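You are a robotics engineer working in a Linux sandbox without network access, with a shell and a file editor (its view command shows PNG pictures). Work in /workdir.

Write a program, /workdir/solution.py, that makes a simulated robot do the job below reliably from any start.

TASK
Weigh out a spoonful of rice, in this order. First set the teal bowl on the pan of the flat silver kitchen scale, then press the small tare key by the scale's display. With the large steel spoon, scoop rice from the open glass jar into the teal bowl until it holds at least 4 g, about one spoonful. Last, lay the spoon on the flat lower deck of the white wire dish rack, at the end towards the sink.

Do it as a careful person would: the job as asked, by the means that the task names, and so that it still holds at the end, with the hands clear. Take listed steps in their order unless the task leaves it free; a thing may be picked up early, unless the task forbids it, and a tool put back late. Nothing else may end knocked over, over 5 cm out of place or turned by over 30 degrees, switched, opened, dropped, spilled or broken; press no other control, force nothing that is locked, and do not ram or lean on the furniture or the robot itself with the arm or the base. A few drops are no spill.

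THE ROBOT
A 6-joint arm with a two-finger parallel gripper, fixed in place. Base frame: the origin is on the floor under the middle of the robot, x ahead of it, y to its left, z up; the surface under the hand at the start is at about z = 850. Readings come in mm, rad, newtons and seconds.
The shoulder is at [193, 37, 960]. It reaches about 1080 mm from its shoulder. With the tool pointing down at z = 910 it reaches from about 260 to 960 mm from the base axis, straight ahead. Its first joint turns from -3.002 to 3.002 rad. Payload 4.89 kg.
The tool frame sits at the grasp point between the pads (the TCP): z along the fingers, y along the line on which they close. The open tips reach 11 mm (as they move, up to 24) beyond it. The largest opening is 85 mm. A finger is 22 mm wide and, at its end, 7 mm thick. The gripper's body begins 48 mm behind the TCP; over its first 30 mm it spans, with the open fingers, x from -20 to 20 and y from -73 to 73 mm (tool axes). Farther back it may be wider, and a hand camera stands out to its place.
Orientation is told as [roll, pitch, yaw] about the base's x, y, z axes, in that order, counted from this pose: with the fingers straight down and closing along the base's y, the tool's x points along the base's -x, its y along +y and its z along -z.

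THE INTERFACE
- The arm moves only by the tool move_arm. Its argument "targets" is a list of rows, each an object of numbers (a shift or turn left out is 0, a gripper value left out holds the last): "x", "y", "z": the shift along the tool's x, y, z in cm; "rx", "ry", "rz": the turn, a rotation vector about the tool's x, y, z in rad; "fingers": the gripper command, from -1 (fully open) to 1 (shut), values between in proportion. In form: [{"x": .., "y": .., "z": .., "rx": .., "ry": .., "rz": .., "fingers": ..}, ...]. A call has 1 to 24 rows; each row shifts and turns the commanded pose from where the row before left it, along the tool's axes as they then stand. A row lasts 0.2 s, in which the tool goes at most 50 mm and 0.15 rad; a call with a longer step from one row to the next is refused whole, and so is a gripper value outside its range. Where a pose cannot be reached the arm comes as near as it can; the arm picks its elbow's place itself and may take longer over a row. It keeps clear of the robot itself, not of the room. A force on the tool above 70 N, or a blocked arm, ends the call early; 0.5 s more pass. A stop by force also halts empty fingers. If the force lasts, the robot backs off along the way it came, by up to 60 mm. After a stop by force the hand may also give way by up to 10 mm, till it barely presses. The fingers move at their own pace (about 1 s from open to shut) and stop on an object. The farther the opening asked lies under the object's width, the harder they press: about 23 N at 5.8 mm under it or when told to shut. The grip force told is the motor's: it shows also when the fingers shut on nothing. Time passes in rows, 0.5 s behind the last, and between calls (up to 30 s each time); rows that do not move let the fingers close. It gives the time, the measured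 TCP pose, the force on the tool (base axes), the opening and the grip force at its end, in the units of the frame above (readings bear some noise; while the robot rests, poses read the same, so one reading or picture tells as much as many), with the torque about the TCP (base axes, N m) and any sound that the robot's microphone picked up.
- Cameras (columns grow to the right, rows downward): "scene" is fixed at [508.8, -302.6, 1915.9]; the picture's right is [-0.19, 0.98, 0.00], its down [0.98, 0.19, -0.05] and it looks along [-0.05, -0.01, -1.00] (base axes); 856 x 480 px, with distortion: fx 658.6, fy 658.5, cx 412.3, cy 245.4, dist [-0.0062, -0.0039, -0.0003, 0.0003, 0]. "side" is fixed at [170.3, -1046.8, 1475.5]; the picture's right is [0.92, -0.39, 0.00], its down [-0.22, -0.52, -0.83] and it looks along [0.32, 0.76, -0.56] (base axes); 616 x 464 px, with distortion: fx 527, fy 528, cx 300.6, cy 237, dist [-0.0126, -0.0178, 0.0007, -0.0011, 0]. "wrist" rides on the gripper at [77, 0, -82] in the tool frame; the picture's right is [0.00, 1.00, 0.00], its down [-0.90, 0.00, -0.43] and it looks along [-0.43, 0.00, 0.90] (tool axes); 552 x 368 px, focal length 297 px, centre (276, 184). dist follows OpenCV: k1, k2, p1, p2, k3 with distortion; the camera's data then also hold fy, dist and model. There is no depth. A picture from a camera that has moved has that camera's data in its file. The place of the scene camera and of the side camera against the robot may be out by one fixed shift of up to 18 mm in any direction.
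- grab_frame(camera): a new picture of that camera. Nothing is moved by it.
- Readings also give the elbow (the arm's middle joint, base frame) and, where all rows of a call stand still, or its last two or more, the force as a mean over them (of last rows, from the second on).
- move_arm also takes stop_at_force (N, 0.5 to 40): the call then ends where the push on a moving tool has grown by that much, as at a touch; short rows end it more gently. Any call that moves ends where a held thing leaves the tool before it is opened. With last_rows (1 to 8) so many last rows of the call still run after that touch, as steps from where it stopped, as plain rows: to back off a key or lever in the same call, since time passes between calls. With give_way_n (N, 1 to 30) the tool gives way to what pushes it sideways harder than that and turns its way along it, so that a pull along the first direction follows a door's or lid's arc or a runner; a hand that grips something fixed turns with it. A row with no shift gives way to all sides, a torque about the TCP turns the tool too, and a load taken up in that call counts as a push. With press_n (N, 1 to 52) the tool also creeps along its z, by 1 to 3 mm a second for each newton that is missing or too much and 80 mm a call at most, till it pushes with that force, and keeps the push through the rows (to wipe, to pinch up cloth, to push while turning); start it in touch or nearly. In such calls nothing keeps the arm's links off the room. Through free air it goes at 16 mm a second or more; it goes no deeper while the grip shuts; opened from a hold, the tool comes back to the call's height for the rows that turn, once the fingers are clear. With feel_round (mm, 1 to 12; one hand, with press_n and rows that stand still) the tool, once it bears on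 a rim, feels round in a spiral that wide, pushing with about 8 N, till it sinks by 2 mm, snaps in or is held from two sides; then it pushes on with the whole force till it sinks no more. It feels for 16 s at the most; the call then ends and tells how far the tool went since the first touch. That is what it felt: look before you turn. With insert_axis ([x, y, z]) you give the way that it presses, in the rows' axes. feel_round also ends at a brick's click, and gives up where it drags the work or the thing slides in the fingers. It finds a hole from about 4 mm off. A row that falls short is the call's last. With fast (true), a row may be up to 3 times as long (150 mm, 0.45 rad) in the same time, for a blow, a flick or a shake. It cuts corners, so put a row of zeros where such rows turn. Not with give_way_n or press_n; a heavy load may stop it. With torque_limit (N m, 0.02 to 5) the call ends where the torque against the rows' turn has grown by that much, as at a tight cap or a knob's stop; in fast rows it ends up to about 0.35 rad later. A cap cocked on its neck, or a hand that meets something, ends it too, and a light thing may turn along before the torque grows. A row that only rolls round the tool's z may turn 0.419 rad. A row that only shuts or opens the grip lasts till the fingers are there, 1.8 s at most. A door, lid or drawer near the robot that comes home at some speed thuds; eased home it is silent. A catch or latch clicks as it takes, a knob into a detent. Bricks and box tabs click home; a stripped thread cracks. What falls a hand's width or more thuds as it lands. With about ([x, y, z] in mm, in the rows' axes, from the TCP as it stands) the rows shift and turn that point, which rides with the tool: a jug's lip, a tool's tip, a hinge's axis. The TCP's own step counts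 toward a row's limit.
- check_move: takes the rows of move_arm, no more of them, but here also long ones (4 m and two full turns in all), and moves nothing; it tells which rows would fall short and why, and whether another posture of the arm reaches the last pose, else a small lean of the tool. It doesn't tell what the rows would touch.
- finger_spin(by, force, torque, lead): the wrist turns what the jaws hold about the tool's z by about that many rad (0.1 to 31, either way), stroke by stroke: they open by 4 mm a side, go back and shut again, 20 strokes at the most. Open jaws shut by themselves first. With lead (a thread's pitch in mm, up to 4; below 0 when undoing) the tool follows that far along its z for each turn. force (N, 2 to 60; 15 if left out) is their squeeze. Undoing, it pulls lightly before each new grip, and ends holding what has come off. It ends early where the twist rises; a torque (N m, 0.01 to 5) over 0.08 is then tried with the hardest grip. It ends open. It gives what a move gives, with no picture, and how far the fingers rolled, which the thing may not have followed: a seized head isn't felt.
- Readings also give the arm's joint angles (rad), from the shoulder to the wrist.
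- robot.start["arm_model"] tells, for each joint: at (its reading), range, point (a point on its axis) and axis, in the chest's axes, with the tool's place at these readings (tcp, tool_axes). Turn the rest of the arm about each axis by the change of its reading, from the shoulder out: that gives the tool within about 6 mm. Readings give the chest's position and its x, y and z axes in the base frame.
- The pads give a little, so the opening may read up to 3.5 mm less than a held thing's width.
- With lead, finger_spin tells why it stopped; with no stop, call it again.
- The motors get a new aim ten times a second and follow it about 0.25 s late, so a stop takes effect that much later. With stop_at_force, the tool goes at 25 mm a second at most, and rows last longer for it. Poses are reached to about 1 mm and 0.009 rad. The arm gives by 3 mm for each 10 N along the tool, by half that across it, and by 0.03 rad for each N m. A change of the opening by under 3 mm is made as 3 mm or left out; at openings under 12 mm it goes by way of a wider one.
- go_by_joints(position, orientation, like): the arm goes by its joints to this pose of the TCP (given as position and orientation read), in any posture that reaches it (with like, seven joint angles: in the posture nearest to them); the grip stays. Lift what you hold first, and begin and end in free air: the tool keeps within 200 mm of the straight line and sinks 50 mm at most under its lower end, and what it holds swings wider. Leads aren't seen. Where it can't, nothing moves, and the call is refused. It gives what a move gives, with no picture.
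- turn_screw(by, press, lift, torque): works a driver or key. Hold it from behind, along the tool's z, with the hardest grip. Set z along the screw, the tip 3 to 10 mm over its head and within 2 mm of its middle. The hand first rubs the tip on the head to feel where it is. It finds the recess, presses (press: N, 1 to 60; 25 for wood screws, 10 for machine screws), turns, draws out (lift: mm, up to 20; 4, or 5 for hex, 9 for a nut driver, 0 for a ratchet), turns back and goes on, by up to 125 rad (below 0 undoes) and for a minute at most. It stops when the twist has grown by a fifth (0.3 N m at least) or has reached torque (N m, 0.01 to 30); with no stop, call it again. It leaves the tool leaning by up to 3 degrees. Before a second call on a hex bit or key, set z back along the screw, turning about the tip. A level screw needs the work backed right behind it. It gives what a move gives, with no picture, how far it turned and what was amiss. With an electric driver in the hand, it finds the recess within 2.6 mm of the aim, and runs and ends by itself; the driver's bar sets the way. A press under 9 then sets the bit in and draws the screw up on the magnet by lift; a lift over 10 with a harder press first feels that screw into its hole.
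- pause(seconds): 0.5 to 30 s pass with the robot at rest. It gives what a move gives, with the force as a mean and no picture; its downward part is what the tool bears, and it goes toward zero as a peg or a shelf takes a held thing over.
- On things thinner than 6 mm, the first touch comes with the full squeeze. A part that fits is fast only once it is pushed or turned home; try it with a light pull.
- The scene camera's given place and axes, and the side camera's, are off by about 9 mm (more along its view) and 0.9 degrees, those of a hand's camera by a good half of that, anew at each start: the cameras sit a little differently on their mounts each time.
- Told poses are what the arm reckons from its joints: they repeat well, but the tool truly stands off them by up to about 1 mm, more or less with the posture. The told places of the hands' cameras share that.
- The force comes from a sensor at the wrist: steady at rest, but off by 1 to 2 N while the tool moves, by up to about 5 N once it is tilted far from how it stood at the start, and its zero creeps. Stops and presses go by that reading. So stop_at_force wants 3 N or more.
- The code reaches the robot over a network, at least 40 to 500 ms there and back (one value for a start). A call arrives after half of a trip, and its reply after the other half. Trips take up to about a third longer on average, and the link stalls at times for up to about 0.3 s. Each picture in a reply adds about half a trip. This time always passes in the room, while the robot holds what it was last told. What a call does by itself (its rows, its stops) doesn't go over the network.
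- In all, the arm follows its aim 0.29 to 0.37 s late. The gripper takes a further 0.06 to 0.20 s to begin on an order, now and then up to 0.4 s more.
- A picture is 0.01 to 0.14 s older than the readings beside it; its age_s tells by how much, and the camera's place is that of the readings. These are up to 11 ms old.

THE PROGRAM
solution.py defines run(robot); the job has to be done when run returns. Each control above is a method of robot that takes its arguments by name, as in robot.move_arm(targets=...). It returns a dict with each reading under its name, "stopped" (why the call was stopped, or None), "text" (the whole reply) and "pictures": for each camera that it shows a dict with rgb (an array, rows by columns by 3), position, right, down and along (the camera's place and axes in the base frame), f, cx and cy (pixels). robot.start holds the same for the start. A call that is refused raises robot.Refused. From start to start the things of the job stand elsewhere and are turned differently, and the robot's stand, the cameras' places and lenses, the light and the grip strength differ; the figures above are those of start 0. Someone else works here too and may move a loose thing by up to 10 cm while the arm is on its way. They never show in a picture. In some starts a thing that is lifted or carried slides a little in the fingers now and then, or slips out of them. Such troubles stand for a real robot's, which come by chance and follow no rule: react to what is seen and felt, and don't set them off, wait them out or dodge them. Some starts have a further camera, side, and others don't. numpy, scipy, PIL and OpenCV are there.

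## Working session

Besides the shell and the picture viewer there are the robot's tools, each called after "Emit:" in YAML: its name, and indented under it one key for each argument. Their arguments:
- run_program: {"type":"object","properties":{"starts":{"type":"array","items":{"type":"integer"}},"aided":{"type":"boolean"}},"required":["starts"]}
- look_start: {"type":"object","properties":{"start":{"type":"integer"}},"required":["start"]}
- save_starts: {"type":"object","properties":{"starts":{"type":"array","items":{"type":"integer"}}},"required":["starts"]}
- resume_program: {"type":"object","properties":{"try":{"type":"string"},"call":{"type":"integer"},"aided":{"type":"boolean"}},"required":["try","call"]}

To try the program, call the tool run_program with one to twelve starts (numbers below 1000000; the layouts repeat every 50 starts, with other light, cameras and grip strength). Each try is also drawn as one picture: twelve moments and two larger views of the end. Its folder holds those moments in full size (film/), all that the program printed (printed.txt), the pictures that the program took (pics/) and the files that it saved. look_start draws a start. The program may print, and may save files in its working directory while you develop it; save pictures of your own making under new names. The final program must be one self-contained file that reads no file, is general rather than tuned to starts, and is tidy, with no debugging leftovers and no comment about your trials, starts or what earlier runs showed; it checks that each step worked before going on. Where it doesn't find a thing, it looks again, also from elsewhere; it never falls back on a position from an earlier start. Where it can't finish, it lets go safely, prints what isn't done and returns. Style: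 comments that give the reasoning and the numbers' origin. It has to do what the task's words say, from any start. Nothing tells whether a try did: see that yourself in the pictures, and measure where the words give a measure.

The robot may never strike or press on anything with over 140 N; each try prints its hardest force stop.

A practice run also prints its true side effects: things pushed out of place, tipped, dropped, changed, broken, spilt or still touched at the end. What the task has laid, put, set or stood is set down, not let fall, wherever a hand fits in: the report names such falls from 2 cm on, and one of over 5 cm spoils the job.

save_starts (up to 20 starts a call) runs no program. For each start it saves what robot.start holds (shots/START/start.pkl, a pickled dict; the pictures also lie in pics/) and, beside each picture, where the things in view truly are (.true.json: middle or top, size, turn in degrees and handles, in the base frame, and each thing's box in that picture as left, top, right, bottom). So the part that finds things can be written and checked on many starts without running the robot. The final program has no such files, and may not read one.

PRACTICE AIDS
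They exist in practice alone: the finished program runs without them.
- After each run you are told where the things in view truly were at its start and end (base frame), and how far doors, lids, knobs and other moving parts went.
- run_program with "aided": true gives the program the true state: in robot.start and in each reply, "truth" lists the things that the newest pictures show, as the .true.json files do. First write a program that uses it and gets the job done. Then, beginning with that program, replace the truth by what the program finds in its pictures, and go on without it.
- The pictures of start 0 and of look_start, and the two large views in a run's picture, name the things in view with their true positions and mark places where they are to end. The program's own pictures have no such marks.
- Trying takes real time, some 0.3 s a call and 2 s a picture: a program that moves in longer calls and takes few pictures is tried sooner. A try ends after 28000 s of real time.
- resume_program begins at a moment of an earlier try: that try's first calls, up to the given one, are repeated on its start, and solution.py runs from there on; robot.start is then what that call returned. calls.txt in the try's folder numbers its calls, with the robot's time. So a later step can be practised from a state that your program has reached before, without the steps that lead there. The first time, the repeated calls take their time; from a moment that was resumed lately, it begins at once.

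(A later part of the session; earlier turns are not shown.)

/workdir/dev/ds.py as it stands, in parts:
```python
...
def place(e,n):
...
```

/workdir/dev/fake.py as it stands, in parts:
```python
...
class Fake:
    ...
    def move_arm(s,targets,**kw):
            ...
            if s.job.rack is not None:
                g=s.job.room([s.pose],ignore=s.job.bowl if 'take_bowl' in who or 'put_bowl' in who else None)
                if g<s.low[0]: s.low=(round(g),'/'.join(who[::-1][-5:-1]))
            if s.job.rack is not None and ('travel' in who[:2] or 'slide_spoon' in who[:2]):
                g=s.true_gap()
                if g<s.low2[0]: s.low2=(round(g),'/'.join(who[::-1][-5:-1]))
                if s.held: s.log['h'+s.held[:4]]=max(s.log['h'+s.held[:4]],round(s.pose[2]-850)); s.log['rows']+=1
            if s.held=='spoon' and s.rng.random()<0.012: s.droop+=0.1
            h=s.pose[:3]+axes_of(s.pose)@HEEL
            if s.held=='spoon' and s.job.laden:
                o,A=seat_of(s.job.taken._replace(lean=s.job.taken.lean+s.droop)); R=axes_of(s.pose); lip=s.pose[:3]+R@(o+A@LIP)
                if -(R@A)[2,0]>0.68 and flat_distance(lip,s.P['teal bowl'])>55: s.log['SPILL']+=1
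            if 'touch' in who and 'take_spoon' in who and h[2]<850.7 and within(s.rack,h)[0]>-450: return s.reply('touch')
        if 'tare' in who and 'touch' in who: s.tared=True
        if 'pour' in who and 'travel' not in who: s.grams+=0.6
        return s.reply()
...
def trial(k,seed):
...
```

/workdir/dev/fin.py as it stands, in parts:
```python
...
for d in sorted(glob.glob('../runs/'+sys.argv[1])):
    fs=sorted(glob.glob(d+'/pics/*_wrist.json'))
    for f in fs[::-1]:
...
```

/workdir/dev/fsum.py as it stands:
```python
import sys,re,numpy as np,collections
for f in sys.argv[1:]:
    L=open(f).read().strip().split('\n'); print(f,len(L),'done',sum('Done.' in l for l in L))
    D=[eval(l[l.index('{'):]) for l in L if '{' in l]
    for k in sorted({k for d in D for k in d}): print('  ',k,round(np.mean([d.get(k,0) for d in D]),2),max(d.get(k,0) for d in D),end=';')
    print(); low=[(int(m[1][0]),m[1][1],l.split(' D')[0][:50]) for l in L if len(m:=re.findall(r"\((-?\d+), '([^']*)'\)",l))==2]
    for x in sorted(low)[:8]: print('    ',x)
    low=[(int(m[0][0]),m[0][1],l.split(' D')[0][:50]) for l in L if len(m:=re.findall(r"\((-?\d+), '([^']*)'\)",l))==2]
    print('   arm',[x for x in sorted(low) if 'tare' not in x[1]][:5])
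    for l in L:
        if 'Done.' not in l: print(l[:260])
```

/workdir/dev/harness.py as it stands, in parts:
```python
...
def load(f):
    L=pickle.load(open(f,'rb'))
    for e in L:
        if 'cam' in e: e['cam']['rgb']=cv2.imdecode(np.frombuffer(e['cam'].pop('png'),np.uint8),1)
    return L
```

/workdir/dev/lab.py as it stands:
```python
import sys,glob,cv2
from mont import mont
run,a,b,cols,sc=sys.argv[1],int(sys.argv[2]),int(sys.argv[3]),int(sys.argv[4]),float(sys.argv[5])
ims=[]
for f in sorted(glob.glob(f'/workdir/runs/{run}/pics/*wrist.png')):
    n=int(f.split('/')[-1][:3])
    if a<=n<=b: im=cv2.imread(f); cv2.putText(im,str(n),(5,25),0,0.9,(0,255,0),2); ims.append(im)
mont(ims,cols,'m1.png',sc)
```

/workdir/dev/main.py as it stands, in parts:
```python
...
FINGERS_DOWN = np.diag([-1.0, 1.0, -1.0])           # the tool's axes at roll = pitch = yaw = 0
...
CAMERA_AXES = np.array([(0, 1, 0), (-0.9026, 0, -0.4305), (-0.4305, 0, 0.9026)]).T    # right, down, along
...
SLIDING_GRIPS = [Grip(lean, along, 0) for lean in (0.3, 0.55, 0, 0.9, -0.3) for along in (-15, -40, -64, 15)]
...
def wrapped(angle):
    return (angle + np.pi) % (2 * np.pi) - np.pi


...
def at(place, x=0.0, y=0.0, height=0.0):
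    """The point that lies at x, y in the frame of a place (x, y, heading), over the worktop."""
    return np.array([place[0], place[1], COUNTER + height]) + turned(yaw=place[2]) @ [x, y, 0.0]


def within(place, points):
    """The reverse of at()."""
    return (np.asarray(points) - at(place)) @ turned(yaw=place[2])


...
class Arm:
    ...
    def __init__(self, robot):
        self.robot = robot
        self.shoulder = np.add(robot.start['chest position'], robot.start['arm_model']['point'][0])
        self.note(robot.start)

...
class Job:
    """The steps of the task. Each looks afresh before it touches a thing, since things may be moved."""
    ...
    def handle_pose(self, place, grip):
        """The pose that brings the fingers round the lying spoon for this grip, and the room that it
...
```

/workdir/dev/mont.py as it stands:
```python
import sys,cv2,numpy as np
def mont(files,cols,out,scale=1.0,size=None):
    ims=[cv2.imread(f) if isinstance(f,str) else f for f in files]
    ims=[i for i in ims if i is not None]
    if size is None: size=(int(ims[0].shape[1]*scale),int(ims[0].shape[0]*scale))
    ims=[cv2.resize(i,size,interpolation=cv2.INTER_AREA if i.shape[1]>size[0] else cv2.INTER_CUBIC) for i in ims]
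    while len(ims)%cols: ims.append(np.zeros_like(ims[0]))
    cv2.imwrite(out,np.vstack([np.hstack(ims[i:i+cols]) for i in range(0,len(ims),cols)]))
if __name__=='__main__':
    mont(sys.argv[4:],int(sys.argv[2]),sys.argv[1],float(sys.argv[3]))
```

```bash
cd /workdir/dev; grep SPILL f_new.txt; sed -i "s/s.log\['SPILL'\]+=1/s.log['SPILL '+'\/'.join(who[::-1][-4:-1])+' %.1f'%s.droop]+=1/" fake.py; l=$(grep SPILL f_new.txt | head -1); python3 fake.py "[$(echo $l | cut -d' ' -f2)]" "[$(echo $l | cut -d' ' -f1)]"
(OMP_NUM_THREADS=1 python3 fake.py "[3,4,5,6]" "range(0,20)" > f_a.txt 2>&1 &  OMP_NUM_THREADS=1 python3 fake.py "[7,8,9,10]" "range(0,20)" > f_b.txt 2>&1; wait); cat f_a.txt f_b.txt > f_c.txt; python3 fsum.py f_c.txt
```

```text
10 1 (np.str_('jar'), array([-45., 219.])) Done. 342 (-3, 'trial/run/tare/touch') (27, 'set_bowl/take_bowl/close_in/travel') {'miss scale': 1, 'hteal': 240, 'rows': 283, 'miss spoon': 1, 'take': 5, 'hspoo': 370, 'fd': 3, 'SPILL': 69}
10 1 (np.str_('jar'), array([-45., 219.])) Done. 342 (-3, 'trial/run/tare/touch') (27, 'set_bowl/take_bowl/close_in/travel') {'miss scale': 1, 'hteal': 240, 'rows': 283, 'miss spoon': 1, 'take': 5, 'hspoo': 370, 'fd': 3, 'SPILL lay_on_edge/lay_spoon/travel 0.8': 10, 'SPILL come_by/lay_on_edge/lay_spoon 0.8': 36, 'SPILL come_by/lay_on_edge/lay_spoon 0.9': 23}
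f_c.txt 160 done 158
   SPILL come_by/lay_on_edge/lay_spoon 0.8 0.32 51;   SPILL run/fill_bowl/pour 0.3 0.03 5;   fd 1.74 6;   hspoo 346.82 370;   hteal 235.01 240;   miss jar 0.35 2;   miss scale 1.4 3;   miss spoon 0.98 1;   rows 359.95 480;   take 4.97 10;
     (-1, 'fill_bowl/hold_spoon/lay_on_edge/slide_spoon', "15 10 (np.str_('spoon'), array([-38., 285.]))")
     (6, 'fill_bowl/hold_spoon/lay_on_edge/slide_spoon', "15 5 (np.str_('spoon'), array([-38., 268.]))")
     (9, 'fill_bowl/hold_spoon/lay_on_edge/slide_spoon', "15 4 (np.str_('spoon'), array([-32., 285.]))")
     (12, 'fill_bowl/hold_spoon/lay_on_edge/slide_spoon', "3 9 (np.str_('spoon'), array([-75., 235.]))")
     (14, 'fill_bowl/hold_spoon/lay_on_edge/slide_spoon', "4 7 (np.str_('jar'), array([-33., 258.]))")
     (16, 'fill_bowl/hold_spoon/lay_on_edge/slide_spoon', "15 9 (np.str_('spoon'), array([-43., 296.]))")
     (16, 'fill_bowl/hold_spoon/lay_on_edge/slide_spoon', "4 9 (np.str_('spoon'), array([-132.,  287.]))")
     (19, 'take/take_spoon/close_in/travel', "19 6 (np.str_('jar'), array([ -5., 237.])) Not don")
   arm []
0 3 (np.str_('spoon'), array([-60., 251.])) Not done: scooping the rice, laying the spoon in the rack (the spoon would not stay in the fingers). 171 (-3, 'trial/run/tare/touch') (27, 'set_bowl/take_bowl/close_in/travel') {'miss scale': 1, 'hteal': 240, 'rows':
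19 6 (np.str_('jar'), array([ -5., 237.])) Not done: scooping the rice, laying the spoon in the rack (the spoon would not stay in the fingers). 170 (-3, 'trial/run/tare/touch') (19, 'take/take_spoon/close_in/travel') {'miss scale': 1, 'hteal': 240, 'rows': 35,
```

```bash
cd /workdir/dev; cat > t_nd.py <<'E'
import fake,sys
from main import *
hp=Job.hold_spoon
def hs(self,g):
    r=self.rack
    print('spoon',within(r,at(self.spoon.place)).round(),wrapped(self.spoon.place[2]-r[2]).round(2),'jar',within(r,at(self.jar.place)).round(),within(r,at(self.robot.P['jar'])).round(),file=sys.stderr)
    try: hp(self,g)
    except Stuck:
        print('spoon',within(r,at(self.spoon.place)).round(),wrapped(self.spoon.place[2]-r[2]).round(2),'jar in spoon frame',within(self.spoon.place,at(self.jar.place)).round(),file=sys.stderr)
        print([(g[:2],round(self.handle_pose(self.spoon.place,g)[1])) for g in SLIDING_GRIPS],file=sys.stderr); raise
Job.hold_spoon=hs
fake.trial(0,3); fake.trial(19,6)
E
python3 t_nd.py 2>&1 | cut -c1-700
```

```text
spoon [-355.    3.    0.] 1.85 jar [-274.  -50.    0.] [-274.  -50.    0.]
spoon [-355.    3.    0.] 1.85 jar in spoon frame [-73. -63.   0.]
[((0.3, -15), -21), ((0.3, -40), -43), ((0.3, -64), -49), ((0.3, 15), -6), ((0.55, -15), -41), ((0.55, -40), -50), ((0.55, -64), -33), ((0.55, 15), -22), ((0, -15), -3), ((0, -40), -18), ((0, -64), -40), ((0, 15), 15), ((0.9, -15), -49), ((0.9, -40), -34), ((0.9, -64), -20), ((0.9, 15), -38), ((-0.3, -15), 5), ((-0.3, -40), -14), ((-0.3, -64), -35), ((-0.3, 15), 27), ((0.55, 25), -19), ((-0.3, 30), 40)]
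0 3 (np.str_('spoon'), array([-60., 251.])) Not done: scooping the rice, laying the spoon in the rack (the spoon would not stay in the fingers). 171 (-3, 'trial/run/tare/touch') (27, 'set_bowl/take_bowl/close_in/travel') {'miss scale': 1, 'hteal': 240, 'rows': 33, 'miss spoon': 1, 'take': 10}
spoon [-361.   55.    0.] -2.72 jar [-300.  -11.    0.] [-300.  -11.    0.]
spoon [-361.   55.    0.] -2.72 jar in spoon frame [-29.  85.   0.]
[((0.3, -15), -29), ((0.3, -40), -20), ((0.3, -64), -2), ((0.3, 15), -20), ((0.55, -15), -21), ((0.55, -40), -4), ((0.55, -64), 14), ((0.55, 15), -29), ((0, -15), -22), ((0, -40), -30), ((0, -64), -22), ((0, 15), 1), ((0.9, -15), -16), ((0.9, -40), -13), ((0.9, -64), -14), ((0.9, 15), -23), ((-0.3, -15), -18), ((-0.3, -40), -29), ((-0.3, -64), -25), ((-0.3, 15), 6), ((0.55, 25), -26), ((-0.3, 30), 19)]
19 6 (np.str_('jar'), array([ -5., 237.])) Not done: scooping the rice, laying the spoon in the rack (the spoon would not stay in the fingers). 170 (-3, 'trial/run/tare/touch') (19, 'take/take_spoon/close_in/travel') {'miss scale': 1, 'hteal': 240, 'rows': 35, 'miss spoon': 1, 'take': 10}
```

```bash
cd /workdir/dev; sed -i 's/h=s.pose\[:3\]+axes_of(s.pose)@HEEL/h=min((s.pose[:3]+axes_of(s.pose)@c for c in (HEEL,TOE)),key=lambda p:p[2])/' fake.py; python3 t_nd.py 2>&1 | grep -v '^spoon' | cut -c1-400; python3 lab.py 086_start235 205 260 4 0.65
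```

```text
0 3 (np.str_('spoon'), array([-60., 251.])) Done. 458 (-3, 'trial/run/tare/touch') (9, 'hs/hold_spoon/lay_on_edge/slide_spoon') {'miss scale': 1, 'hteal': 240, 'rows': 411, 'miss spoon': 1, 'take': 6, 'hspoo': 370, 'fd': 4}
19 6 (np.str_('jar'), array([ -5., 237.])) Done. 284 (-3, 'trial/run/tare/touch') (19, 'take/take_spoon/close_in/travel') {'miss scale': 1, 'hteal': 240, 'rows': 288, 'miss spoon': 1, 'take': 4, 'hspoo': 370}
```

View /workdir/dev/m1.png

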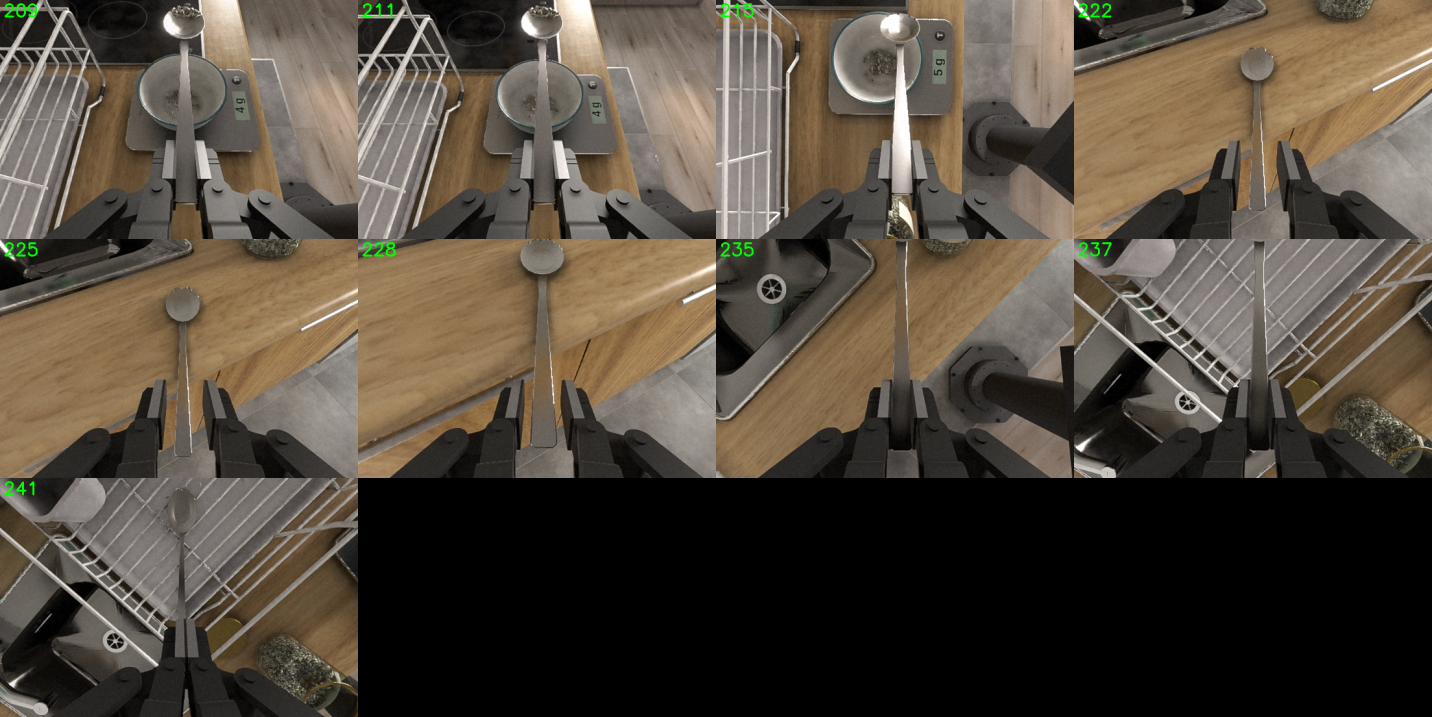

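```bash
cd /workdir/dev; awk 'length>120' main.py | wc -l; python3 -m pyflakes main.py 2>&1 | head -3; cp main.py ../solution.py; cp main.py main_087.py
```

```text
0
python3.13: No module named pyflakes
```

Emit:
run_program:
  starts: [241,242,243,244,245,246,247,248,249,250,251,252]

```text
start 241: the program ran to its end; ended at 295 s after 165 calls; force stops 0; side effects: none; picture: runs/087_start241/film.png
truly, at the start (base frame, mm): bowl middle [609.0, -89.0, 880.0], turned -82.0 degrees; kitchen scale pan top [189.0, -541.0, 868.0], turned -139.0 degrees; kitchen scale tare button middle [79.0, -498.0, 869.0], slid to -0.0 (shut 0.0, open 2.0); spoon middle [356.0, -240.0, 853.0], turned -135.0 degrees; rice jar middle [344.0, -433.0, 924.0], turned 20.0 degrees; dish rack top [569.0, -602.0, 901.0], turned -139.0 degrees; kitchen scale middle [177.0, -527.0, 859.0], turned -139.0 degrees; hob power key middle [69.0, -629.0, 856.0], slid to -0.0 (shut 0.0, open 2.0); back ring key middle [27.0, -665.0, 856.0], slid to -0.0 (shut 0.0, open 2.0); front ring key middle [-14.0, -701.0, 856.0], slid to -0.0 (shut 0.0, open 2.0)
truly, at the end (base frame, mm): bowl middle [189.0, -541.0, 898.0], turned -77.0 degrees; kitchen scale pan top [189.0, -541.0, 868.0], turned -139.0 degrees; kitchen scale tare button middle [79.0, -498.0, 869.0], slid to -0.0 (shut 0.0, open 2.0); spoon middle [547.0, -604.0, 905.0], turned -95.0 degrees; rice jar middle [344.0, -433.0, 924.0], turned 20.0 degrees; dish rack top [569.0, -602.0, 901.0], turned -139.0 degrees; cutlery cup middle [654.0, -681.0, 948.0], turned -139.0 degrees; dish rack middle [513.0, -690.0, 988.0], turned -139.0 degrees; lid middle [483.0, -408.0, 858.0], turned 131.0 degrees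; drip tray middle [513.0, -690.0, 869.0], turned -139.0 degrees; tap spout middle [887.0, -381.0, 902.0], turned to 0.0 degrees (shut -28.0, open 28.0); kitchen scale middle [177.0, -527.0, 859.0], turned -139.0 degrees; washing-up liquid middle [966.0, -495.0, 963.0], turned -139.0 degrees; kitchen tap middle [945.0, -386.0, 943.0], turned to -0.0 degrees (shut 0.0, open 28.0)
truly, parts that move: kitchen scale tare button slides from 0 (shut) to 2 (open) mm: -0 at the start, -0 to 1.6 on the way, -0 at the end; hob power key slides from 0 (shut) to 2 (open) mm: -0 at the start, -0 to -0 on the way, -0 at the end; back ring key slides from 0 (shut) to 2 (open) mm: -0 at the start, -0 to -0 on the way, -0 at the end; front ring key slides from 0 (shut) to 2 (open) mm: -0 at the start, -0 to -0 on the way, -0 at the end; hob minus key slides from 0 (shut) to 2 (open) mm: -0 at the start, -0 to -0 on the way, -0 at the end; tap spout turns from -28 (shut) to 28 (open) degrees: 0 at the start, 0 to 0 on the way, 0 at the end; kitchen tap turns from 0 (shut) to 28 (open) degrees: -0 at the start, -0 to -0 on the way, -0 at the end; hob plus key slides from 0 (shut) to 2 (open) mm: -0 at the start, -0 to -0 on the way, -0 at the end
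The scale shows 0 g.
The scale shows 4 g.
The scale shows 6 g.
Done.

start 242: the program ran to its end; ended at 273 s after 149 calls; force stops 0; side effects: none; picture: runs/087_start242/film.png
truly, at the start (base frame, mm): bowl middle [678.0, -172.0, 880.0], turned 76.0 degrees; kitchen scale pan top [268.0, -601.0, 868.0], turned -136.0 degrees; kitchen scale tare button middle [156.0, -565.0, 869.0], slid to -0.0 (shut 0.0, open 2.0); spoon middle [401.0, -300.0, 853.0], turned -123.0 degrees; rice jar middle [415.0, -461.0, 924.0], turned 148.0 degrees; dish rack top [652.0, -638.0, 901.0], turned -136.0 degrees; kitchen scale middle [255.0, -588.0, 859.0], turned -136.0 degrees
truly, at the end (base frame, mm): bowl middle [269.0, -600.0, 898.0], turned 76.0 degrees; kitchen scale pan top [268.0, -601.0, 868.0], turned -136.0 degrees; kitchen scale tare button middle [156.0, -565.0, 869.0], slid to -0.0 (shut 0.0, open 2.0); spoon middle [630.0, -644.0, 905.0], turned -92.0 degrees; rice jar middle [415.0, -461.0, 924.0], turned 148.0 degrees; dish rack top [652.0, -638.0, 901.0], turned -136.0 degrees; cutlery cup middle [741.0, -712.0, 948.0], turned -136.0 degrees; dish rack middle [601.0, -730.0, 988.0], turned -136.0 degrees; lid middle [554.0, -450.0, 858.0], turned 134.0 degrees; drip tray middle [601.0, -730.0, 869.0], turned -136.0 degrees; tap spout middle [956.0, -399.0, 902.0], turned to 0.0 degrees (shut -28.0, open 28.0); kitchen scale middle [255.0, -588.0, 859.0], turned -136.0 degrees; washing-up liquid middle [1041.0, -507.0, 963.0], turned -136.0 degrees; kitchen tap middle [1014.0, -399.0, 943.0], turned to -0.0 degrees (shut 0.0, open 28.0)
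truly, parts that move: kitchen scale tare button slides from 0 (shut) to 2 (open) mm: -0 at the start, -0 to 2 on the way, -0 at the end; hob power key slides from 0 (shut) to 2 (open) mm: -0 at the start, -0 to -0 on the way, -0 at the end; back ring key slides from 0 (shut) to 2 (open) mm: -0 at the start, -0 to -0 on the way, -0 at the end; front ring key slides from 0 (shut) to 2 (open) mm: -0 at the start, -0 to -0 on the way, -0 at the end; hob minus key slides from 0 (shut) to 2 (open) mm: -0 at the start, -0 to -0 on the way, -0 at the end; tap spout turns from -28 (shut) to 28 (open) degrees: 0 at the start, 0 to 0 on the way, 0 at the end; kitchen tap turns from 0 (shut) to 28 (open) degrees: -0 at the start, -0 to -0 on the way, -0 at the end; hob plus key slides from 0 (shut) to 2 (open) mm: -0 at the start, -0 to -0 on the way, -0 at the end
The scale shows 2 g.
The scale shows 4 g.
The scale shows 5 g.
Done.

start 243: the program ran to its end; ended at 428 s after 200 calls; force stops 0; side effects: none; picture: runs/087_start243/film.png
truly, at the start (base frame, mm): bowl middle [609.0, -105.0, 880.0], turned 48.0 degrees; kitchen scale pan top [214.0, -530.0, 868.0], turned -140.0 degrees; kitchen scale tare button middle [105.0, -485.0, 869.0], slid to -0.0 (shut 0.0, open 2.0); spoon middle [427.0, -223.0, 853.0], turned -140.0 degrees; rice jar middle [320.0, -413.0, 924.0], turned -33.0 degrees; dish rack top [593.0, -597.0, 901.0], turned -140.0 degrees; kitchen scale middle [202.0, -516.0, 859.0], turned -140.0 degrees; hob power key middle [93.0, -616.0, 856.0], slid to -0.0 (shut 0.0, open 2.0); back ring key middle [51.0, -651.0, 856.0], slid to -0.0 (shut 0.0, open 2.0); front ring key middle [8.0, -686.0, 856.0], slid to -0.0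 (shut 0.0, open 2.0)
truly, at the end (base frame, mm): bowl middle [214.0, -529.0, 898.0], turned 49.0 degrees; kitchen scale pan top [214.0, -530.0, 868.0], turned -140.0 degrees; kitchen scale tare button middle [105.0, -485.0, 869.0], slid to -0.0 (shut 0.0, open 2.0); spoon middle [572.0, -600.0, 905.0], turned -96.0 degrees; rice jar middle [320.0, -413.0, 924.0], turned -33.0 degrees; dish rack top [593.0, -597.0, 901.0], turned -140.0 degrees; cutlery cup middle [676.0, -677.0, 948.0], turned -140.0 degrees; dish rack middle [536.0, -684.0, 988.0], turned -140.0 degrees; lid middle [511.0, -401.0, 858.0], turned 130.0 degrees; drip tray middle [536.0, -684.0, 869.0], turned -140.0 degrees; tap spout middle [915.0, -381.0, 902.0], turned to 0.0 degrees (shut -28.0, open 28.0); kitchen scale middle [202.0, -516.0, 859.0], turned -140.0 degrees; washing-up liquid middle [992.0, -496.0, 963.0], turned -140.0 degrees; kitchen tap middle [973.0, -386.0, 943.0], turned to -0.0 degrees (shut 0.0, open 28.0)
truly, parts that move: kitchen scale tare button slides from 0 (shut) to 2 (open) mm: -0 at the start, -0 to 2 on the way, -0 at the end; hob power key slides from 0 (shut) to 2 (open) mm: -0 at the start, -0 to -0 on the way, -0 at the end; back ring key slides from 0 (shut) to 2 (open) mm: -0 at the start, -0 to -0 on the way, -0 at the end; front ring key slides from 0 (shut) to 2 (open) mm: -0 at the start, -0 to -0 on the way, -0 at the end; hob minus key slides from 0 (shut) to 2 (open) mm: -0 at the start, -0 to -0 on the way, -0 at the end; tap spout turns from -28 (shut) to 28 (open) degrees: 0 at the start, 0 to 0 on the way, 0 at the end; left sink cupboard door turns from 0 (shut) to 88 (open) degrees: 0 at the start, 0 to 0 on the way, 0 at the end; cutlery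 drawer slides from 0 (shut) to 350 (open) mm: 0 at the start, 0 to 0 on the way, 0 at the end
The spoon slipped out with the hand 30 mm high.
The scale shows 0 g.
The scale shows 0 g.
The scale shows 2 g.
The scale shows 4 g.
The scale shows 4 g.
The scale shows 5 g.
Done.

start 244: the program ran to its end; ended at 350 s after 168 calls; force stops 0; side effects: none; picture: runs/087_start244/film.png
truly, at the start (base frame, mm): bowl middle [727.0, -171.0, 880.0], turned -52.0 degrees; kitchen scale pan top [251.0, -562.0, 868.0], turned -139.0 degrees; kitchen scale tare button middle [141.0, -519.0, 869.0], slid to -0.0 (shut 0.0, open 2.0); spoon middle [460.0, -253.0, 853.0], turned -139.0 degrees; rice jar middle [387.0, -437.0, 924.0], turned 7.0 degrees; dish rack top [631.0, -624.0, 901.0], turned -139.0 degrees
truly, at the end (base frame, mm): bowl middle [249.0, -561.0, 898.0], turned -50.0 degrees; kitchen scale pan top [251.0, -562.0, 868.0], turned -139.0 degrees; kitchen scale tare button middle [141.0, -519.0, 869.0], slid to -0.0 (shut 0.0, open 2.0); spoon middle [610.0, -625.0, 905.0], turned -95.0 degrees; rice jar middle [387.0, -437.0, 924.0], turned 7.0 degrees; dish rack top [631.0, -624.0, 901.0], turned -139.0 degrees; cutlery cup middle [716.0, -703.0, 948.0], turned -139.0 degrees; dish rack middle [575.0, -712.0, 988.0], turned -139.0 degrees; lid middle [546.0, -429.0, 858.0], turned 131.0 degrees; drip tray middle [575.0, -712.0, 869.0], turned -139.0 degrees; tap spout middle [950.0, -404.0, 902.0], turned to 0.0 degrees (shut -28.0, open 28.0); kitchen scale middle [239.0, -548.0, 859.0], turned -139.0 degrees; washing-up liquid middle [1029.0, -518.0, 963.0], turned -139.0 degrees; kitchen tap middle [1008.0, -408.0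, 943.0], turned to -0.0 degrees (shut 0.0, open 28.0)
truly, parts that move: kitchen scale tare button slides from 0 (shut) to 2 (open) mm: -0 at the start, -0 to 1.1 on the way, -0 at the end; hob power key slides from 0 (shut) to 2 (open) mm: -0 at the start, -0 to -0 on the way, -0 at the end; back ring key slides from 0 (shut) to 2 (open) mm: -0 at the start, -0 to -0 on the way, -0 at the end; front ring key slides from 0 (shut) to 2 (open) mm: -0 at the start, -0 to -0 on the way, -0 at the end; hob minus key slides from 0 (shut) to 2 (open) mm: -0 at the start, -0 to -0 on the way, -0 at the end; tap spout turns from -28 (shut) to 28 (open) degrees: 0 at the start, 0 to 0 on the way, 0 at the end; kitchen tap turns from 0 (shut) to 28 (open) degrees: -0 at the start, -0 to -0 on the way, -0 at the end; cutlery drawer slides from 0 (shut) to 350 (open) mm: 0 at the start, 0 to 0 on the way, 0 at the end
The scale shows 0 g.
The scale shows 2 g.
The scale shows 3 g.
The scale shows 4 g.
The scale shows 6 g.
Done.

start 245: the program ran to its end; ended at 392 s after 199 calls; force stops 0; side effects: none; picture: runs/087_start245/film.png
truly, at the start (base frame, mm): bowl middle [651.0, -205.0, 880.0], turned -159.0 degrees; kitchen scale pan top [155.0, -608.0, 868.0], turned -142.0 degrees; kitchen scale tare button middle [47.0, -560.0, 869.0], slid to -0.0 (shut 0.0, open 2.0); spoon middle [379.0, -339.0, 853.0], turned -13.0 degrees; rice jar middle [305.0, -473.0, 924.0], turned 43.0 degrees; dish rack top [532.0, -686.0, 901.0], turned -142.0 degrees; lid middle [455.0, -488.0, 858.0], turned 128.0 degrees
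truly, at the end (base frame, mm): bowl middle [157.0, -607.0, 898.0], turned -155.0 degrees; kitchen scale pan top [155.0, -608.0, 868.0], turned -142.0 degrees; kitchen scale tare button middle [47.0, -560.0, 869.0], slid to -0.0 (shut 0.0, open 2.0); spoon middle [511.0, -685.0, 905.0], turned -98.0 degrees; rice jar middle [305.0, -473.0, 924.0], turned 43.0 degrees; dish rack top [532.0, -686.0, 901.0], turned -142.0 degrees; cutlery cup middle [612.0, -769.0, 948.0], turned -142.0 degrees; dish rack middle [472.0, -772.0, 988.0], turned -142.0 degrees; lid middle [455.0, -488.0, 858.0], turned 128.0 degrees; drip tray middle [472.0, -772.0, 869.0], turned -142.0 degrees; tap spout middle [860.0, -481.0, 902.0], turned to 0.0 degrees (shut -28.0, open 28.0); kitchen scale middle [144.0, -594.0, 859.0], turned -142.0 degrees; washing-up liquid middle [933.0, -598.0, 963.0], turned -142.0 degrees; kitchen tap middle [918.0, -488.0, 943.0], turned to -0.0 degrees (shut 0.0, open 28.0)
truly, parts that move: kitchen scale tare button slides from 0 (shut) to 2 (open) mm: -0 at the start, -0 to 2 on the way, -0 at the end; hob power key slides from 0 (shut) to 2 (open) mm: -0 at the start, -0 to -0 on the way, -0 at the end; back ring key slides from 0 (shut) to 2 (open) mm: -0 at the start, -0 to -0 on the way, -0 at the end; front ring key slides from 0 (shut) to 2 (open) mm: -0 at the start, -0 to -0 on the way, -0 at the end; hob minus key slides from 0 (shut) to 2 (open) mm: -0 at the start, -0 to -0 on the way, -0 at the end; tap spout turns from -28 (shut) to 28 (open) degrees: 0 at the start, 0 to 0 on the way, 0 at the end; kitchen tap turns from 0 (shut) to 28 (open) degrees: -0 at the start, -0 to -0 on the way, -0 at the end; left sink cupboard door turns from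 0 (shut) to 88 (open) degrees: 0 at the start, 0 to 0 on the way, 0 at the end
The spoon slipped out with the hand 29 mm high.
The scale shows 2 g.
The scale shows 3 g.
The scale shows 4 g.
The scale shows 5 g.
Done.

start 246: the program ran to its end; ended at 310 s after 155 calls; force stops 0; side effects: none; picture: runs/087_start246/film.png
truly, at the start (base frame, mm): bowl middle [640.0, -142.0, 880.0], turned -122.0 degrees; kitchen scale pan top [297.0, -561.0, 868.0], turned -131.0 degrees; kitchen scale tare button middle [183.0, -534.0, 869.0], slid to -0.0 (shut 0.0, open 2.0); spoon middle [362.0, -315.0, 853.0], turned 42.0 degrees; rice jar middle [446.0, -441.0, 924.0], turned -101.0 degrees; dish rack top [682.0, -568.0, 901.0], turned -131.0 degrees; lid middle [570.0, -388.0, 858.0], turned 139.0 degrees
truly, at the end (base frame, mm): bowl middle [297.0, -561.0, 898.0], turned -121.0 degrees; kitchen scale pan top [297.0, -561.0, 868.0], turned -131.0 degrees; kitchen scale tare button middle [183.0, -534.0, 869.0], slid to -0.0 (shut 0.0, open 2.0); spoon middle [660.0, -576.0, 905.0], turned -87.0 degrees; rice jar middle [446.0, -441.0, 924.0], turned -101.0 degrees; dish rack top [682.0, -568.0, 901.0], turned -131.0 degrees; cutlery cup middle [777.0, -635.0, 948.0], turned -131.0 degrees; dish rack middle [639.0, -663.0, 988.0], turned -131.0 degrees; lid middle [570.0, -388.0, 858.0], turned 139.0 degrees; drip tray middle [639.0, -663.0, 869.0], turned -131.0 degrees; tap spout middle [967.0, -306.0, 902.0], turned to 0.0 degrees (shut -28.0, open 28.0); kitchen scale middle [284.0, -549.0, 859.0], turned -131.0 degrees; washing-up liquid middle [1061.0, -407.0, 963.0], turned -131.0 degrees; kitchen tap middle [1025.0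, -302.0, 943.0], turned to -0.0 degrees (shut 0.0, open 28.0)
truly, parts that move: kitchen scale tare button slides from 0 (shut) to 2 (open) mm: -0 at the start, -0 to 1.3 on the way, -0 at the end; hob power key slides from 0 (shut) to 2 (open) mm: -0 at the start, -0 to -0 on the way, -0 at the end; back ring key slides from 0 (shut) to 2 (open) mm: -0 at the start, -0 to -0 on the way, -0 at the end; front ring key slides from 0 (shut) to 2 (open) mm: -0 at the start, -0 to -0 on the way, -0 at the end; hob minus key slides from 0 (shut) to 2 (open) mm: -0 at the start, -0 to -0 on the way, -0 at the end; tap spout turns from -28 (shut) to 28 (open) degrees: 0 at the start, 0 to 0 on the way, 0 at the end; kitchen tap turns from 0 (shut) to 28 (open) degrees: -0 at the start, -0 to -0 on the way, -0 at the end; left sink cupboard door turns from 0 (shut) to 88 (open) degrees: 0 at the start, 0 to 0 on the way, 0 at the end
The scale shows 0 g.
The scale shows 3 g.
The scale shows 4 g.
The scale shows 6 g.
Done.

start 247: the program ran to its end; ended at 313 s after 155 calls; force stops 0; side effects: none; picture: runs/087_start247/film.png
truly, at the start (base frame, mm): bowl middle [676.0, -139.0, 880.0], turned 24.0 degrees; kitchen scale pan top [302.0, -576.0, 868.0], turned -132.0 degrees; kitchen scale tare button middle [188.0, -548.0, 869.0], slid to -0.0 (shut 0.0, open 2.0); spoon middle [469.0, -242.0, 853.0], turned -132.0 degrees; rice jar middle [384.0, -425.0, 924.0], turned 137.0 degrees; dish rack top [688.0, -587.0, 901.0], turned -132.0 degrees; lid middle [577.0, -406.0, 858.0], turned 138.0 degrees
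truly, at the end (base frame, mm): bowl middle [302.0, -575.0, 898.0], turned 24.0 degrees; kitchen scale pan top [302.0, -576.0, 868.0], turned -132.0 degrees; kitchen scale tare button middle [188.0, -548.0, 869.0], slid to -0.0 (shut 0.0, open 2.0); spoon middle [666.0, -593.0, 905.0], turned -87.0 degrees; rice jar middle [384.0, -425.0, 924.0], turned 137.0 degrees; dish rack top [688.0, -587.0, 901.0], turned -132.0 degrees; cutlery cup middle [781.0, -654.0, 948.0], turned -132.0 degrees; dish rack middle [643.0, -682.0, 988.0], turned -132.0 degrees; lid middle [577.0, -406.0, 858.0], turned 138.0 degrees; drip tray middle [643.0, -682.0, 869.0], turned -132.0 degrees; tap spout middle [974.0, -327.0, 902.0], turned to 0.0 degrees (shut -28.0, open 28.0); kitchen scale middle [289.0, -564.0, 859.0], turned -132.0 degrees; washing-up liquid middle [1067.0, -430.0, 963.0], turned -132.0 degrees; kitchen tap middle [1032.0, -324.0, 943.0], turned to -0.0 degrees (shut 0.0, open 28.0)
truly, parts that move: kitchen scale tare button slides from 0 (shut) to 2 (open) mm: -0 at the start, -0 to 1.1 on the way, -0 at the end; hob power key slides from 0 (shut) to 2 (open) mm: -0 at the start, -0 to -0 on the way, -0 at the end; back ring key slides from 0 (shut) to 2 (open) mm: -0 at the start, -0 to -0 on the way, -0 at the end; front ring key slides from 0 (shut) to 2 (open) mm: -0 at the start, -0 to -0 on the way, -0 at the end; hob minus key slides from 0 (shut) to 2 (open) mm: -0 at the start, -0 to -0 on the way, -0 at the end; tap spout turns from -28 (shut) to 28 (open) degrees: 0 at the start, 0 to 0 on the way, 0 at the end; kitchen tap turns from 0 (shut) to 28 (open) degrees: -0 at the start, -0 to -0 on the way, -0 at the end; cutlery drawer slides from 0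 (shut) to 350 (open) mm: 0 at the start, 0 to 0 on the way, 0 at the end
The scale shows 2 g.
The scale shows 3 g.
The scale shows 4 g.
The scale shows 5 g.
Done.

start 248: the program ran to its end; ended at 357 s after 157 calls; force stops 0; side effects: none; picture: runs/087_start248/film.png
truly, at the start (base frame, mm): bowl middle [616.0, -159.0, 880.0], turned 112.0 degrees; kitchen scale pan top [239.0, -584.0, 868.0], turned -134.0 degrees; kitchen scale tare button middle [126.0, -551.0, 869.0], slid to -0.0 (shut 0.0, open 2.0); spoon middle [355.0, -305.0, 853.0], turned 18.0 degrees; rice jar middle [370.0, -479.0, 924.0], turned 113.0 degrees; dish rack top [623.0, -612.0, 901.0], turned -134.0 degrees; lid middle [521.0, -426.0, 858.0], turned 136.0 degrees
truly, at the end (base frame, mm): bowl middle [240.0, -584.0, 898.0], turned 110.0 degrees; kitchen scale pan top [239.0, -584.0, 868.0], turned -134.0 degrees; kitchen scale tare button middle [126.0, -551.0, 869.0], slid to -0.0 (shut 0.0, open 2.0); spoon middle [601.0, -616.0, 905.0], turned -91.0 degrees; rice jar middle [370.0, -479.0, 924.0], turned 113.0 degrees; dish rack top [623.0, -612.0, 901.0], turned -134.0 degrees; cutlery cup middle [714.0, -684.0, 948.0], turned -134.0 degrees; dish rack middle [575.0, -705.0, 988.0], turned -134.0 degrees; lid middle [521.0, -426.0, 858.0], turned 136.0 degrees; drip tray middle [575.0, -705.0, 869.0], turned -134.0 degrees; tap spout middle [921.0, -365.0, 902.0], turned to 0.0 degrees (shut -28.0, open 28.0); kitchen scale middle [226.0, -572.0, 859.0], turned -134.0 degrees; washing-up liquid middle [1009.0, -472.0, 963.0], turned -134.0 degrees; kitchen tap middle [979.0, -365.0, 943.0], turned to -0.0 degrees (shut 0.0, open 28.0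)
truly, parts that move: kitchen scale tare button slides from 0 (shut) to 2 (open) mm: -0 at the start, -0 to 2 on the way, -0 at the end; hob power key slides from 0 (shut) to 2 (open) mm: -0 at the start, -0 to -0 on the way, -0 at the end; back ring key slides from 0 (shut) to 2 (open) mm: -0 at the start, -0 to -0 on the way, -0 at the end; front ring key slides from 0 (shut) to 2 (open) mm: -0 at the start, -0 to -0 on the way, -0 at the end; hob minus key slides from 0 (shut) to 2 (open) mm: -0 at the start, -0 to -0 on the way, -0 at the end; tap spout turns from -28 (shut) to 28 (open) degrees: 0 at the start, 0 to 0 on the way, 0 at the end; kitchen tap turns from 0 (shut) to 28 (open) degrees: -0 at the start, -0 to -0 on the way, -0 at the end; hob plus key slides from 0 (shut) to 2 (open) mm: -0 at the start, -0 to -0 on the way, -0 at the end
The scale shows 2 g.
The scale shows 3 g.
The scale shows 4 g.
The scale shows 5 g.
Done.

start 249: the program ran to its end; ended at 418 s after 182 calls; force stops 0; side effects: none; picture: runs/087_start249/film.png
truly, at the start (base frame, mm): bowl middle [588.0, -150.0, 880.0], turned -77.0 degrees; kitchen scale pan top [196.0, -595.0, 868.0], turned -138.0 degrees; kitchen scale tare button middle [86.0, -554.0, 869.0], slid to -0.0 (shut 0.0, open 2.0); spoon middle [400.0, -282.0, 853.0], turned -138.0 degrees; rice jar middle [351.0, -535.0, 924.0], turned -147.0 degrees; dish rack top [578.0, -651.0, 901.0], turned -138.0 degrees; lid middle [489.0, -458.0, 858.0], turned 132.0 degrees
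truly, at the end (base frame, mm): bowl middle [197.0, -595.0, 898.0], turned -75.0 degrees; kitchen scale pan top [196.0, -595.0, 868.0], turned -138.0 degrees; kitchen scale tare button middle [86.0, -554.0, 869.0], slid to -0.0 (shut 0.0, open 2.0); spoon middle [556.0, -654.0, 905.0], turned -94.0 degrees; rice jar middle [351.0, -535.0, 924.0], turned -147.0 degrees; dish rack top [578.0, -651.0, 901.0], turned -138.0 degrees; cutlery cup middle [663.0, -728.0, 948.0], turned -138.0 degrees; dish rack middle [523.0, -739.0, 988.0], turned -138.0 degrees; lid middle [489.0, -458.0, 858.0], turned 132.0 degrees; drip tray middle [523.0, -739.0, 869.0], turned -138.0 degrees; tap spout middle [893.0, -426.0, 902.0], turned to 0.0 degrees (shut -28.0, open 28.0); kitchen scale middle [184.0, -582.0, 859.0], turned -138.0 degrees; washing-up liquid middle [973.0, -538.0, 963.0], turned -138.0 degrees; kitchen tap middle [950.0, -429.0, 943.0], turned to -0.0 degrees (shut 0.0, open 28.0)
truly, parts that move: kitchen scale tare button slides from 0 (shut) to 2 (open) mm: -0 at the start, -0 to 1.2 on the way, -0 at the end; hob power key slides from 0 (shut) to 2 (open) mm: -0 at the start, -0 to -0 on the way, -0 at the end; back ring key slides from 0 (shut) to 2 (open) mm: -0 at the start, -0 to -0 on the way, -0 at the end; front ring key slides from 0 (shut) to 2 (open) mm: -0 at the start, -0 to -0 on the way, -0 at the end; hob minus key slides from 0 (shut) to 2 (open) mm: -0 at the start, -0 to -0 on the way, -0 at the end; tap spout turns from -28 (shut) to 28 (open) degrees: 0 at the start, 0 to 0 on the way, 0 at the end; left sink cupboard door turns from 0 (shut) to 88 (open) degrees: 0 at the start, 0 to 0 on the way, 0 at the end; hob plus key slides from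 0 (shut) to 2 (open) mm: -0 at the start, -0 to -0 on the way, -0 at the end
The scale shows 2 g.
The scale shows 3 g.
The scale shows 5 g.
Done.

start 250: the program ran to its end; ended at 276 s after 141 calls; force stops 0; side effects: none; picture: runs/087_start250/film.png
truly, at the start (base frame, mm): bowl middle [608.0, -102.0, 880.0], turned -50.0 degrees; kitchen scale pan top [318.0, -572.0, 868.0], turned -129.0 degrees; kitchen scale tare button middle [202.0, -549.0, 869.0], slid to -0.0 (shut 0.0, open 2.0); spoon middle [417.0, -266.0, 853.0], turned 67.0 degrees; rice jar middle [459.0, -430.0, 924.0], turned 37.0 degrees; dish rack top [703.0, -566.0, 901.0], turned -129.0 degrees; kitchen scale middle [304.0, -561.0, 859.0], turned -129.0 degrees; hob power key middle [215.0, -679.0, 856.0], slid to -0.0 (shut 0.0, open 2.0); back ring key middle [180.0, -722.0, 856.0], slid to -0.0 (shut 0.0, open 2.0)
truly, at the end (base frame, mm): bowl middle [317.0, -571.0, 898.0], turned -50.0 degrees; kitchen scale pan top [318.0, -572.0, 868.0], turned -129.0 degrees; kitchen scale tare button middle [202.0, -549.0, 869.0], slid to -0.0 (shut 0.0, open 2.0); spoon middle [681.0, -572.0, 905.0], turned -85.0 degrees; rice jar middle [459.0, -430.0, 924.0], turned 37.0 degrees; dish rack top [703.0, -566.0, 901.0], turned -129.0 degrees; cutlery cup middle [800.0, -629.0, 948.0], turned -129.0 degrees; dish rack middle [663.0, -662.0, 988.0], turned -129.0 degrees; lid middle [584.0, -390.0, 858.0], turned 141.0 degrees; drip tray middle [663.0, -662.0, 869.0], turned -129.0 degrees; tap spout middle [978.0, -293.0, 902.0], turned to 0.0 degrees (shut -28.0, open 28.0); kitchen scale middle [304.0, -561.0, 859.0], turned -129.0 degrees; kitchen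 tap middle [1035.0, -287.0, 943.0], turned to -0.0 degrees (shut 0.0, open 28.0)
truly, parts that move: kitchen scale tare button slides from 0 (shut) to 2 (open) mm: -0 at the start, -0 to 1.4 on the way, -0 at the end; hob power key slides from 0 (shut) to 2 (open) mm: -0 at the start, -0 to -0 on the way, -0 at the end; back ring key slides from 0 (shut) to 2 (open) mm: -0 at the start, -0 to -0 on the way, -0 at the end; front ring key slides from 0 (shut) to 2 (open) mm: -0 at the start, -0 to -0 on the way, -0 at the end; hob minus key slides from 0 (shut) to 2 (open) mm: -0 at the start, -0 to -0 on the way, -0 at the end; tap spout turns from -28 (shut) to 28 (open) degrees: 0 at the start, 0 to 0 on the way, 0 at the end; hob plus key slides from 0 (shut) to 2 (open) mm: -0 at the start, -0 to -0 on the way, -0 at the end; right sink cupboard door turns from 0 (shut) to 100 (open) degrees: 0 at the start, 0 to 0 on the way, 0 at the end
The scale shows 2 g.
The scale shows 4 g.
The scale shows 5 g.
Done.

start 251: the program ran to its end; ended at 350 s after 183 calls; force stops 0; side effects: none; picture: runs/087_start251/film.png
truly, at the start (base frame, mm): bowl middle [646.0, -97.0, 880.0], turned 64.0 degrees; kitchen scale pan top [228.0, -562.0, 868.0], turned -138.0 degrees; kitchen scale tare button middle [117.0, -522.0, 869.0], slid to -0.0 (shut 0.0, open 2.0); spoon middle [450.0, -267.0, 853.0], turned -173.0 degrees; rice jar middle [417.0, -466.0, 924.0], turned -44.0 degrees; dish rack top [610.0, -612.0, 901.0], turned -138.0 degrees; lid middle [519.0, -421.0, 858.0], turned 132.0 degrees
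truly, at the end (base frame, mm): bowl middle [229.0, -563.0, 898.0], turned 62.0 degrees; kitchen scale pan top [228.0, -562.0, 868.0], turned -138.0 degrees; kitchen scale tare button middle [117.0, -522.0, 869.0], slid to -0.0 (shut 0.0, open 2.0); spoon middle [587.0, -614.0, 905.0], turned -93.0 degrees; rice jar middle [417.0, -466.0, 924.0], turned -44.0 degrees; dish rack top [610.0, -612.0, 901.0], turned -138.0 degrees; cutlery cup middle [696.0, -689.0, 948.0], turned -138.0 degrees; dish rack middle [556.0, -702.0, 988.0], turned -138.0 degrees; lid middle [519.0, -421.0, 858.0], turned 132.0 degrees; drip tray middle [556.0, -702.0, 869.0], turned -138.0 degrees; tap spout middle [922.0, -383.0, 902.0], turned to 0.0 degrees (shut -28.0, open 28.0); kitchen scale middle [216.0, -548.0, 859.0], turned -138.0 degrees; washing-up liquid middle [1004.0, -495.0, 963.0], turned -138.0 degrees; kitchen tap middle [980.0, -386.0, 943.0], turned to -0.0 degrees (shut 0.0, open 28.0)
truly, parts that move: kitchen scale tare button slides from 0 (shut) to 2 (open) mm: -0 at the start, -0 to 2 on the way, -0 at the end; hob power key slides from 0 (shut) to 2 (open) mm: -0 at the start, -0 to -0 on the way, -0 at the end; back ring key slides from 0 (shut) to 2 (open) mm: -0 at the start, -0 to -0 on the way, -0 at the end; front ring key slides from 0 (shut) to 2 (open) mm: -0 at the start, -0 to -0 on the way, -0 at the end; hob minus key slides from 0 (shut) to 2 (open) mm: -0 at the start, -0 to -0 on the way, -0 at the end; tap spout turns from -28 (shut) to 28 (open) degrees: 0 at the start, 0 to 0 on the way, 0 at the end; left sink cupboard door turns from 0 (shut) to 88 (open) degrees: 0 at the start, 0 to 0 on the way, 0 at the end; hob plus key slides from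 0 (shut) to 2 (open) mm: -0 at the start, -0 to -0 on the way, -0 at the end
The scale shows 0 g.
The scale shows 3 g.
The scale shows 4 g.
The scale shows 5 g.
Done.

start 252: the program ran to its end; ended at 461 s after 228 calls; force stops 0; side effects: none; picture: runs/087_start252/film.png
truly, at the start (base frame, mm): bowl middle [642.0, -41.0, 880.0], turned -151.0 degrees; kitchen scale pan top [311.0, -533.0, 868.0], turned -130.0 degrees; kitchen scale tare button middle [196.0, -508.0, 869.0], slid to -0.0 (shut 0.0, open 2.0); spoon middle [475.0, -230.0, 853.0], turned 168.0 degrees; rice jar middle [459.0, -456.0, 924.0], turned -38.0 degrees; dish rack top [696.0, -535.0, 901.0], turned -130.0 degrees; lid middle [582.0, -356.0, 858.0], turned 140.0 degrees
truly, at the end (base frame, mm): bowl middle [312.0, -532.0, 898.0], turned -151.0 degrees; kitchen scale pan top [311.0, -533.0, 868.0], turned -130.0 degrees; kitchen scale tare button middle [196.0, -508.0, 869.0], slid to -0.0 (shut 0.0, open 2.0); spoon middle [674.0, -540.0, 905.0], turned -86.0 degrees; rice jar middle [459.0, -456.0, 924.0], turned -38.0 degrees; dish rack top [696.0, -535.0, 901.0], turned -130.0 degrees; cutlery cup middle [792.0, -600.0, 948.0], turned -130.0 degrees; dish rack middle [655.0, -631.0, 988.0], turned -130.0 degrees; lid middle [582.0, -356.0, 858.0], turned 140.0 degrees; drip tray middle [655.0, -631.0, 869.0], turned -130.0 degrees; tap spout middle [977.0, -269.0, 902.0], turned to 0.0 degrees (shut -28.0, open 28.0); kitchen scale middle [297.0, -521.0, 859.0], turned -130.0 degrees; washing-up liquid middle [1072.0, -369.0, 963.0], turned -130.0 degrees; kitchen tap middle [1035.0, -264.0, 943.0], turned to -0.0 degrees (shut 0.0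, open 28.0)
truly, parts that move: kitchen scale tare button slides from 0 (shut) to 2 (open) mm: -0 at the start, -0 to 1.1 on the way, -0 at the end; hob power key slides from 0 (shut) to 2 (open) mm: -0 at the start, -0 to -0 on the way, -0 at the end; back ring key slides from 0 (shut) to 2 (open) mm: -0 at the start, -0 to -0 on the way, -0 at the end; front ring key slides from 0 (shut) to 2 (open) mm: -0 at the start, -0 to -0 on the way, -0 at the end; hob minus key slides from 0 (shut) to 2 (open) mm: -0 at the start, -0 to -0 on the way, -0 at the end; tap spout turns from -28 (shut) to 28 (open) degrees: 0 at the start, 0 to 0 on the way, 0 at the end; left sink cupboard door turns from 0 (shut) to 88 (open) degrees: 0 at the start, 0 to 0 on the way, 0 at the end; hob plus key slides from 0 (shut) to 2 (open) mm: -0 at the start, -0 to -0 on the way, -0 at the end
The scale shows 0 g.
The scale shows 0 g.
The scale shows 2 g.
The scale shows 2 g.
The scale shows 4 g.
The scale shows 5 g.
Done.
```

```bash
cd /workdir/dev; cmp ../solution.py main_087.py && echo same; grep -nE "open\(|pickle|truth|imwrite|import " ../solution.py; grep -niE "\b(start [0-9]|trial run|earlier run|debug|TODO)" ../solution.py; python3 - <<'E'
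import glob,json,cv2,numpy as np
from main import *
from mont import mont
ims=[]
for d in sorted(glob.glob('../runs/087_*')):
    fs=sorted(glob.glob(d+'/pics/*_wrist.json'))
    for f in fs[::-1]:
        j=json.load(open(f)); A=np.array([j[k] for k in ('right','down','along')]).T@CAMERA_AXES.T
        r,p,y=Rotation.from_matrix(A@FINGERS_DOWN).as_euler('xyz')
        if abs(p-0.45)<0.012 and abs(j['position'][2]-1208)<15: break
    a=cv2.imread(f[:-4]+'png')[0:230,150:380].copy(); cv2.putText(a,d[-3:],(4,222),0,0.7,(0,255,255),2)
    b=cv2.resize(cv2.imread(d+'/film.png')[600:1000,720:1200],(276,230),interpolation=cv2.INTER_AREA)
    ims.append(np.hstack([a,b]))
mont(ims,3,'m1.png',1)
E
```

```text
same
7:import copy
8:import itertools
9:from collections import namedtuple
11:import cv2
12:import numpy as np
13:from scipy.optimize import least_squares, minimize
14:from scipy.spatial.transform import Rotation
```

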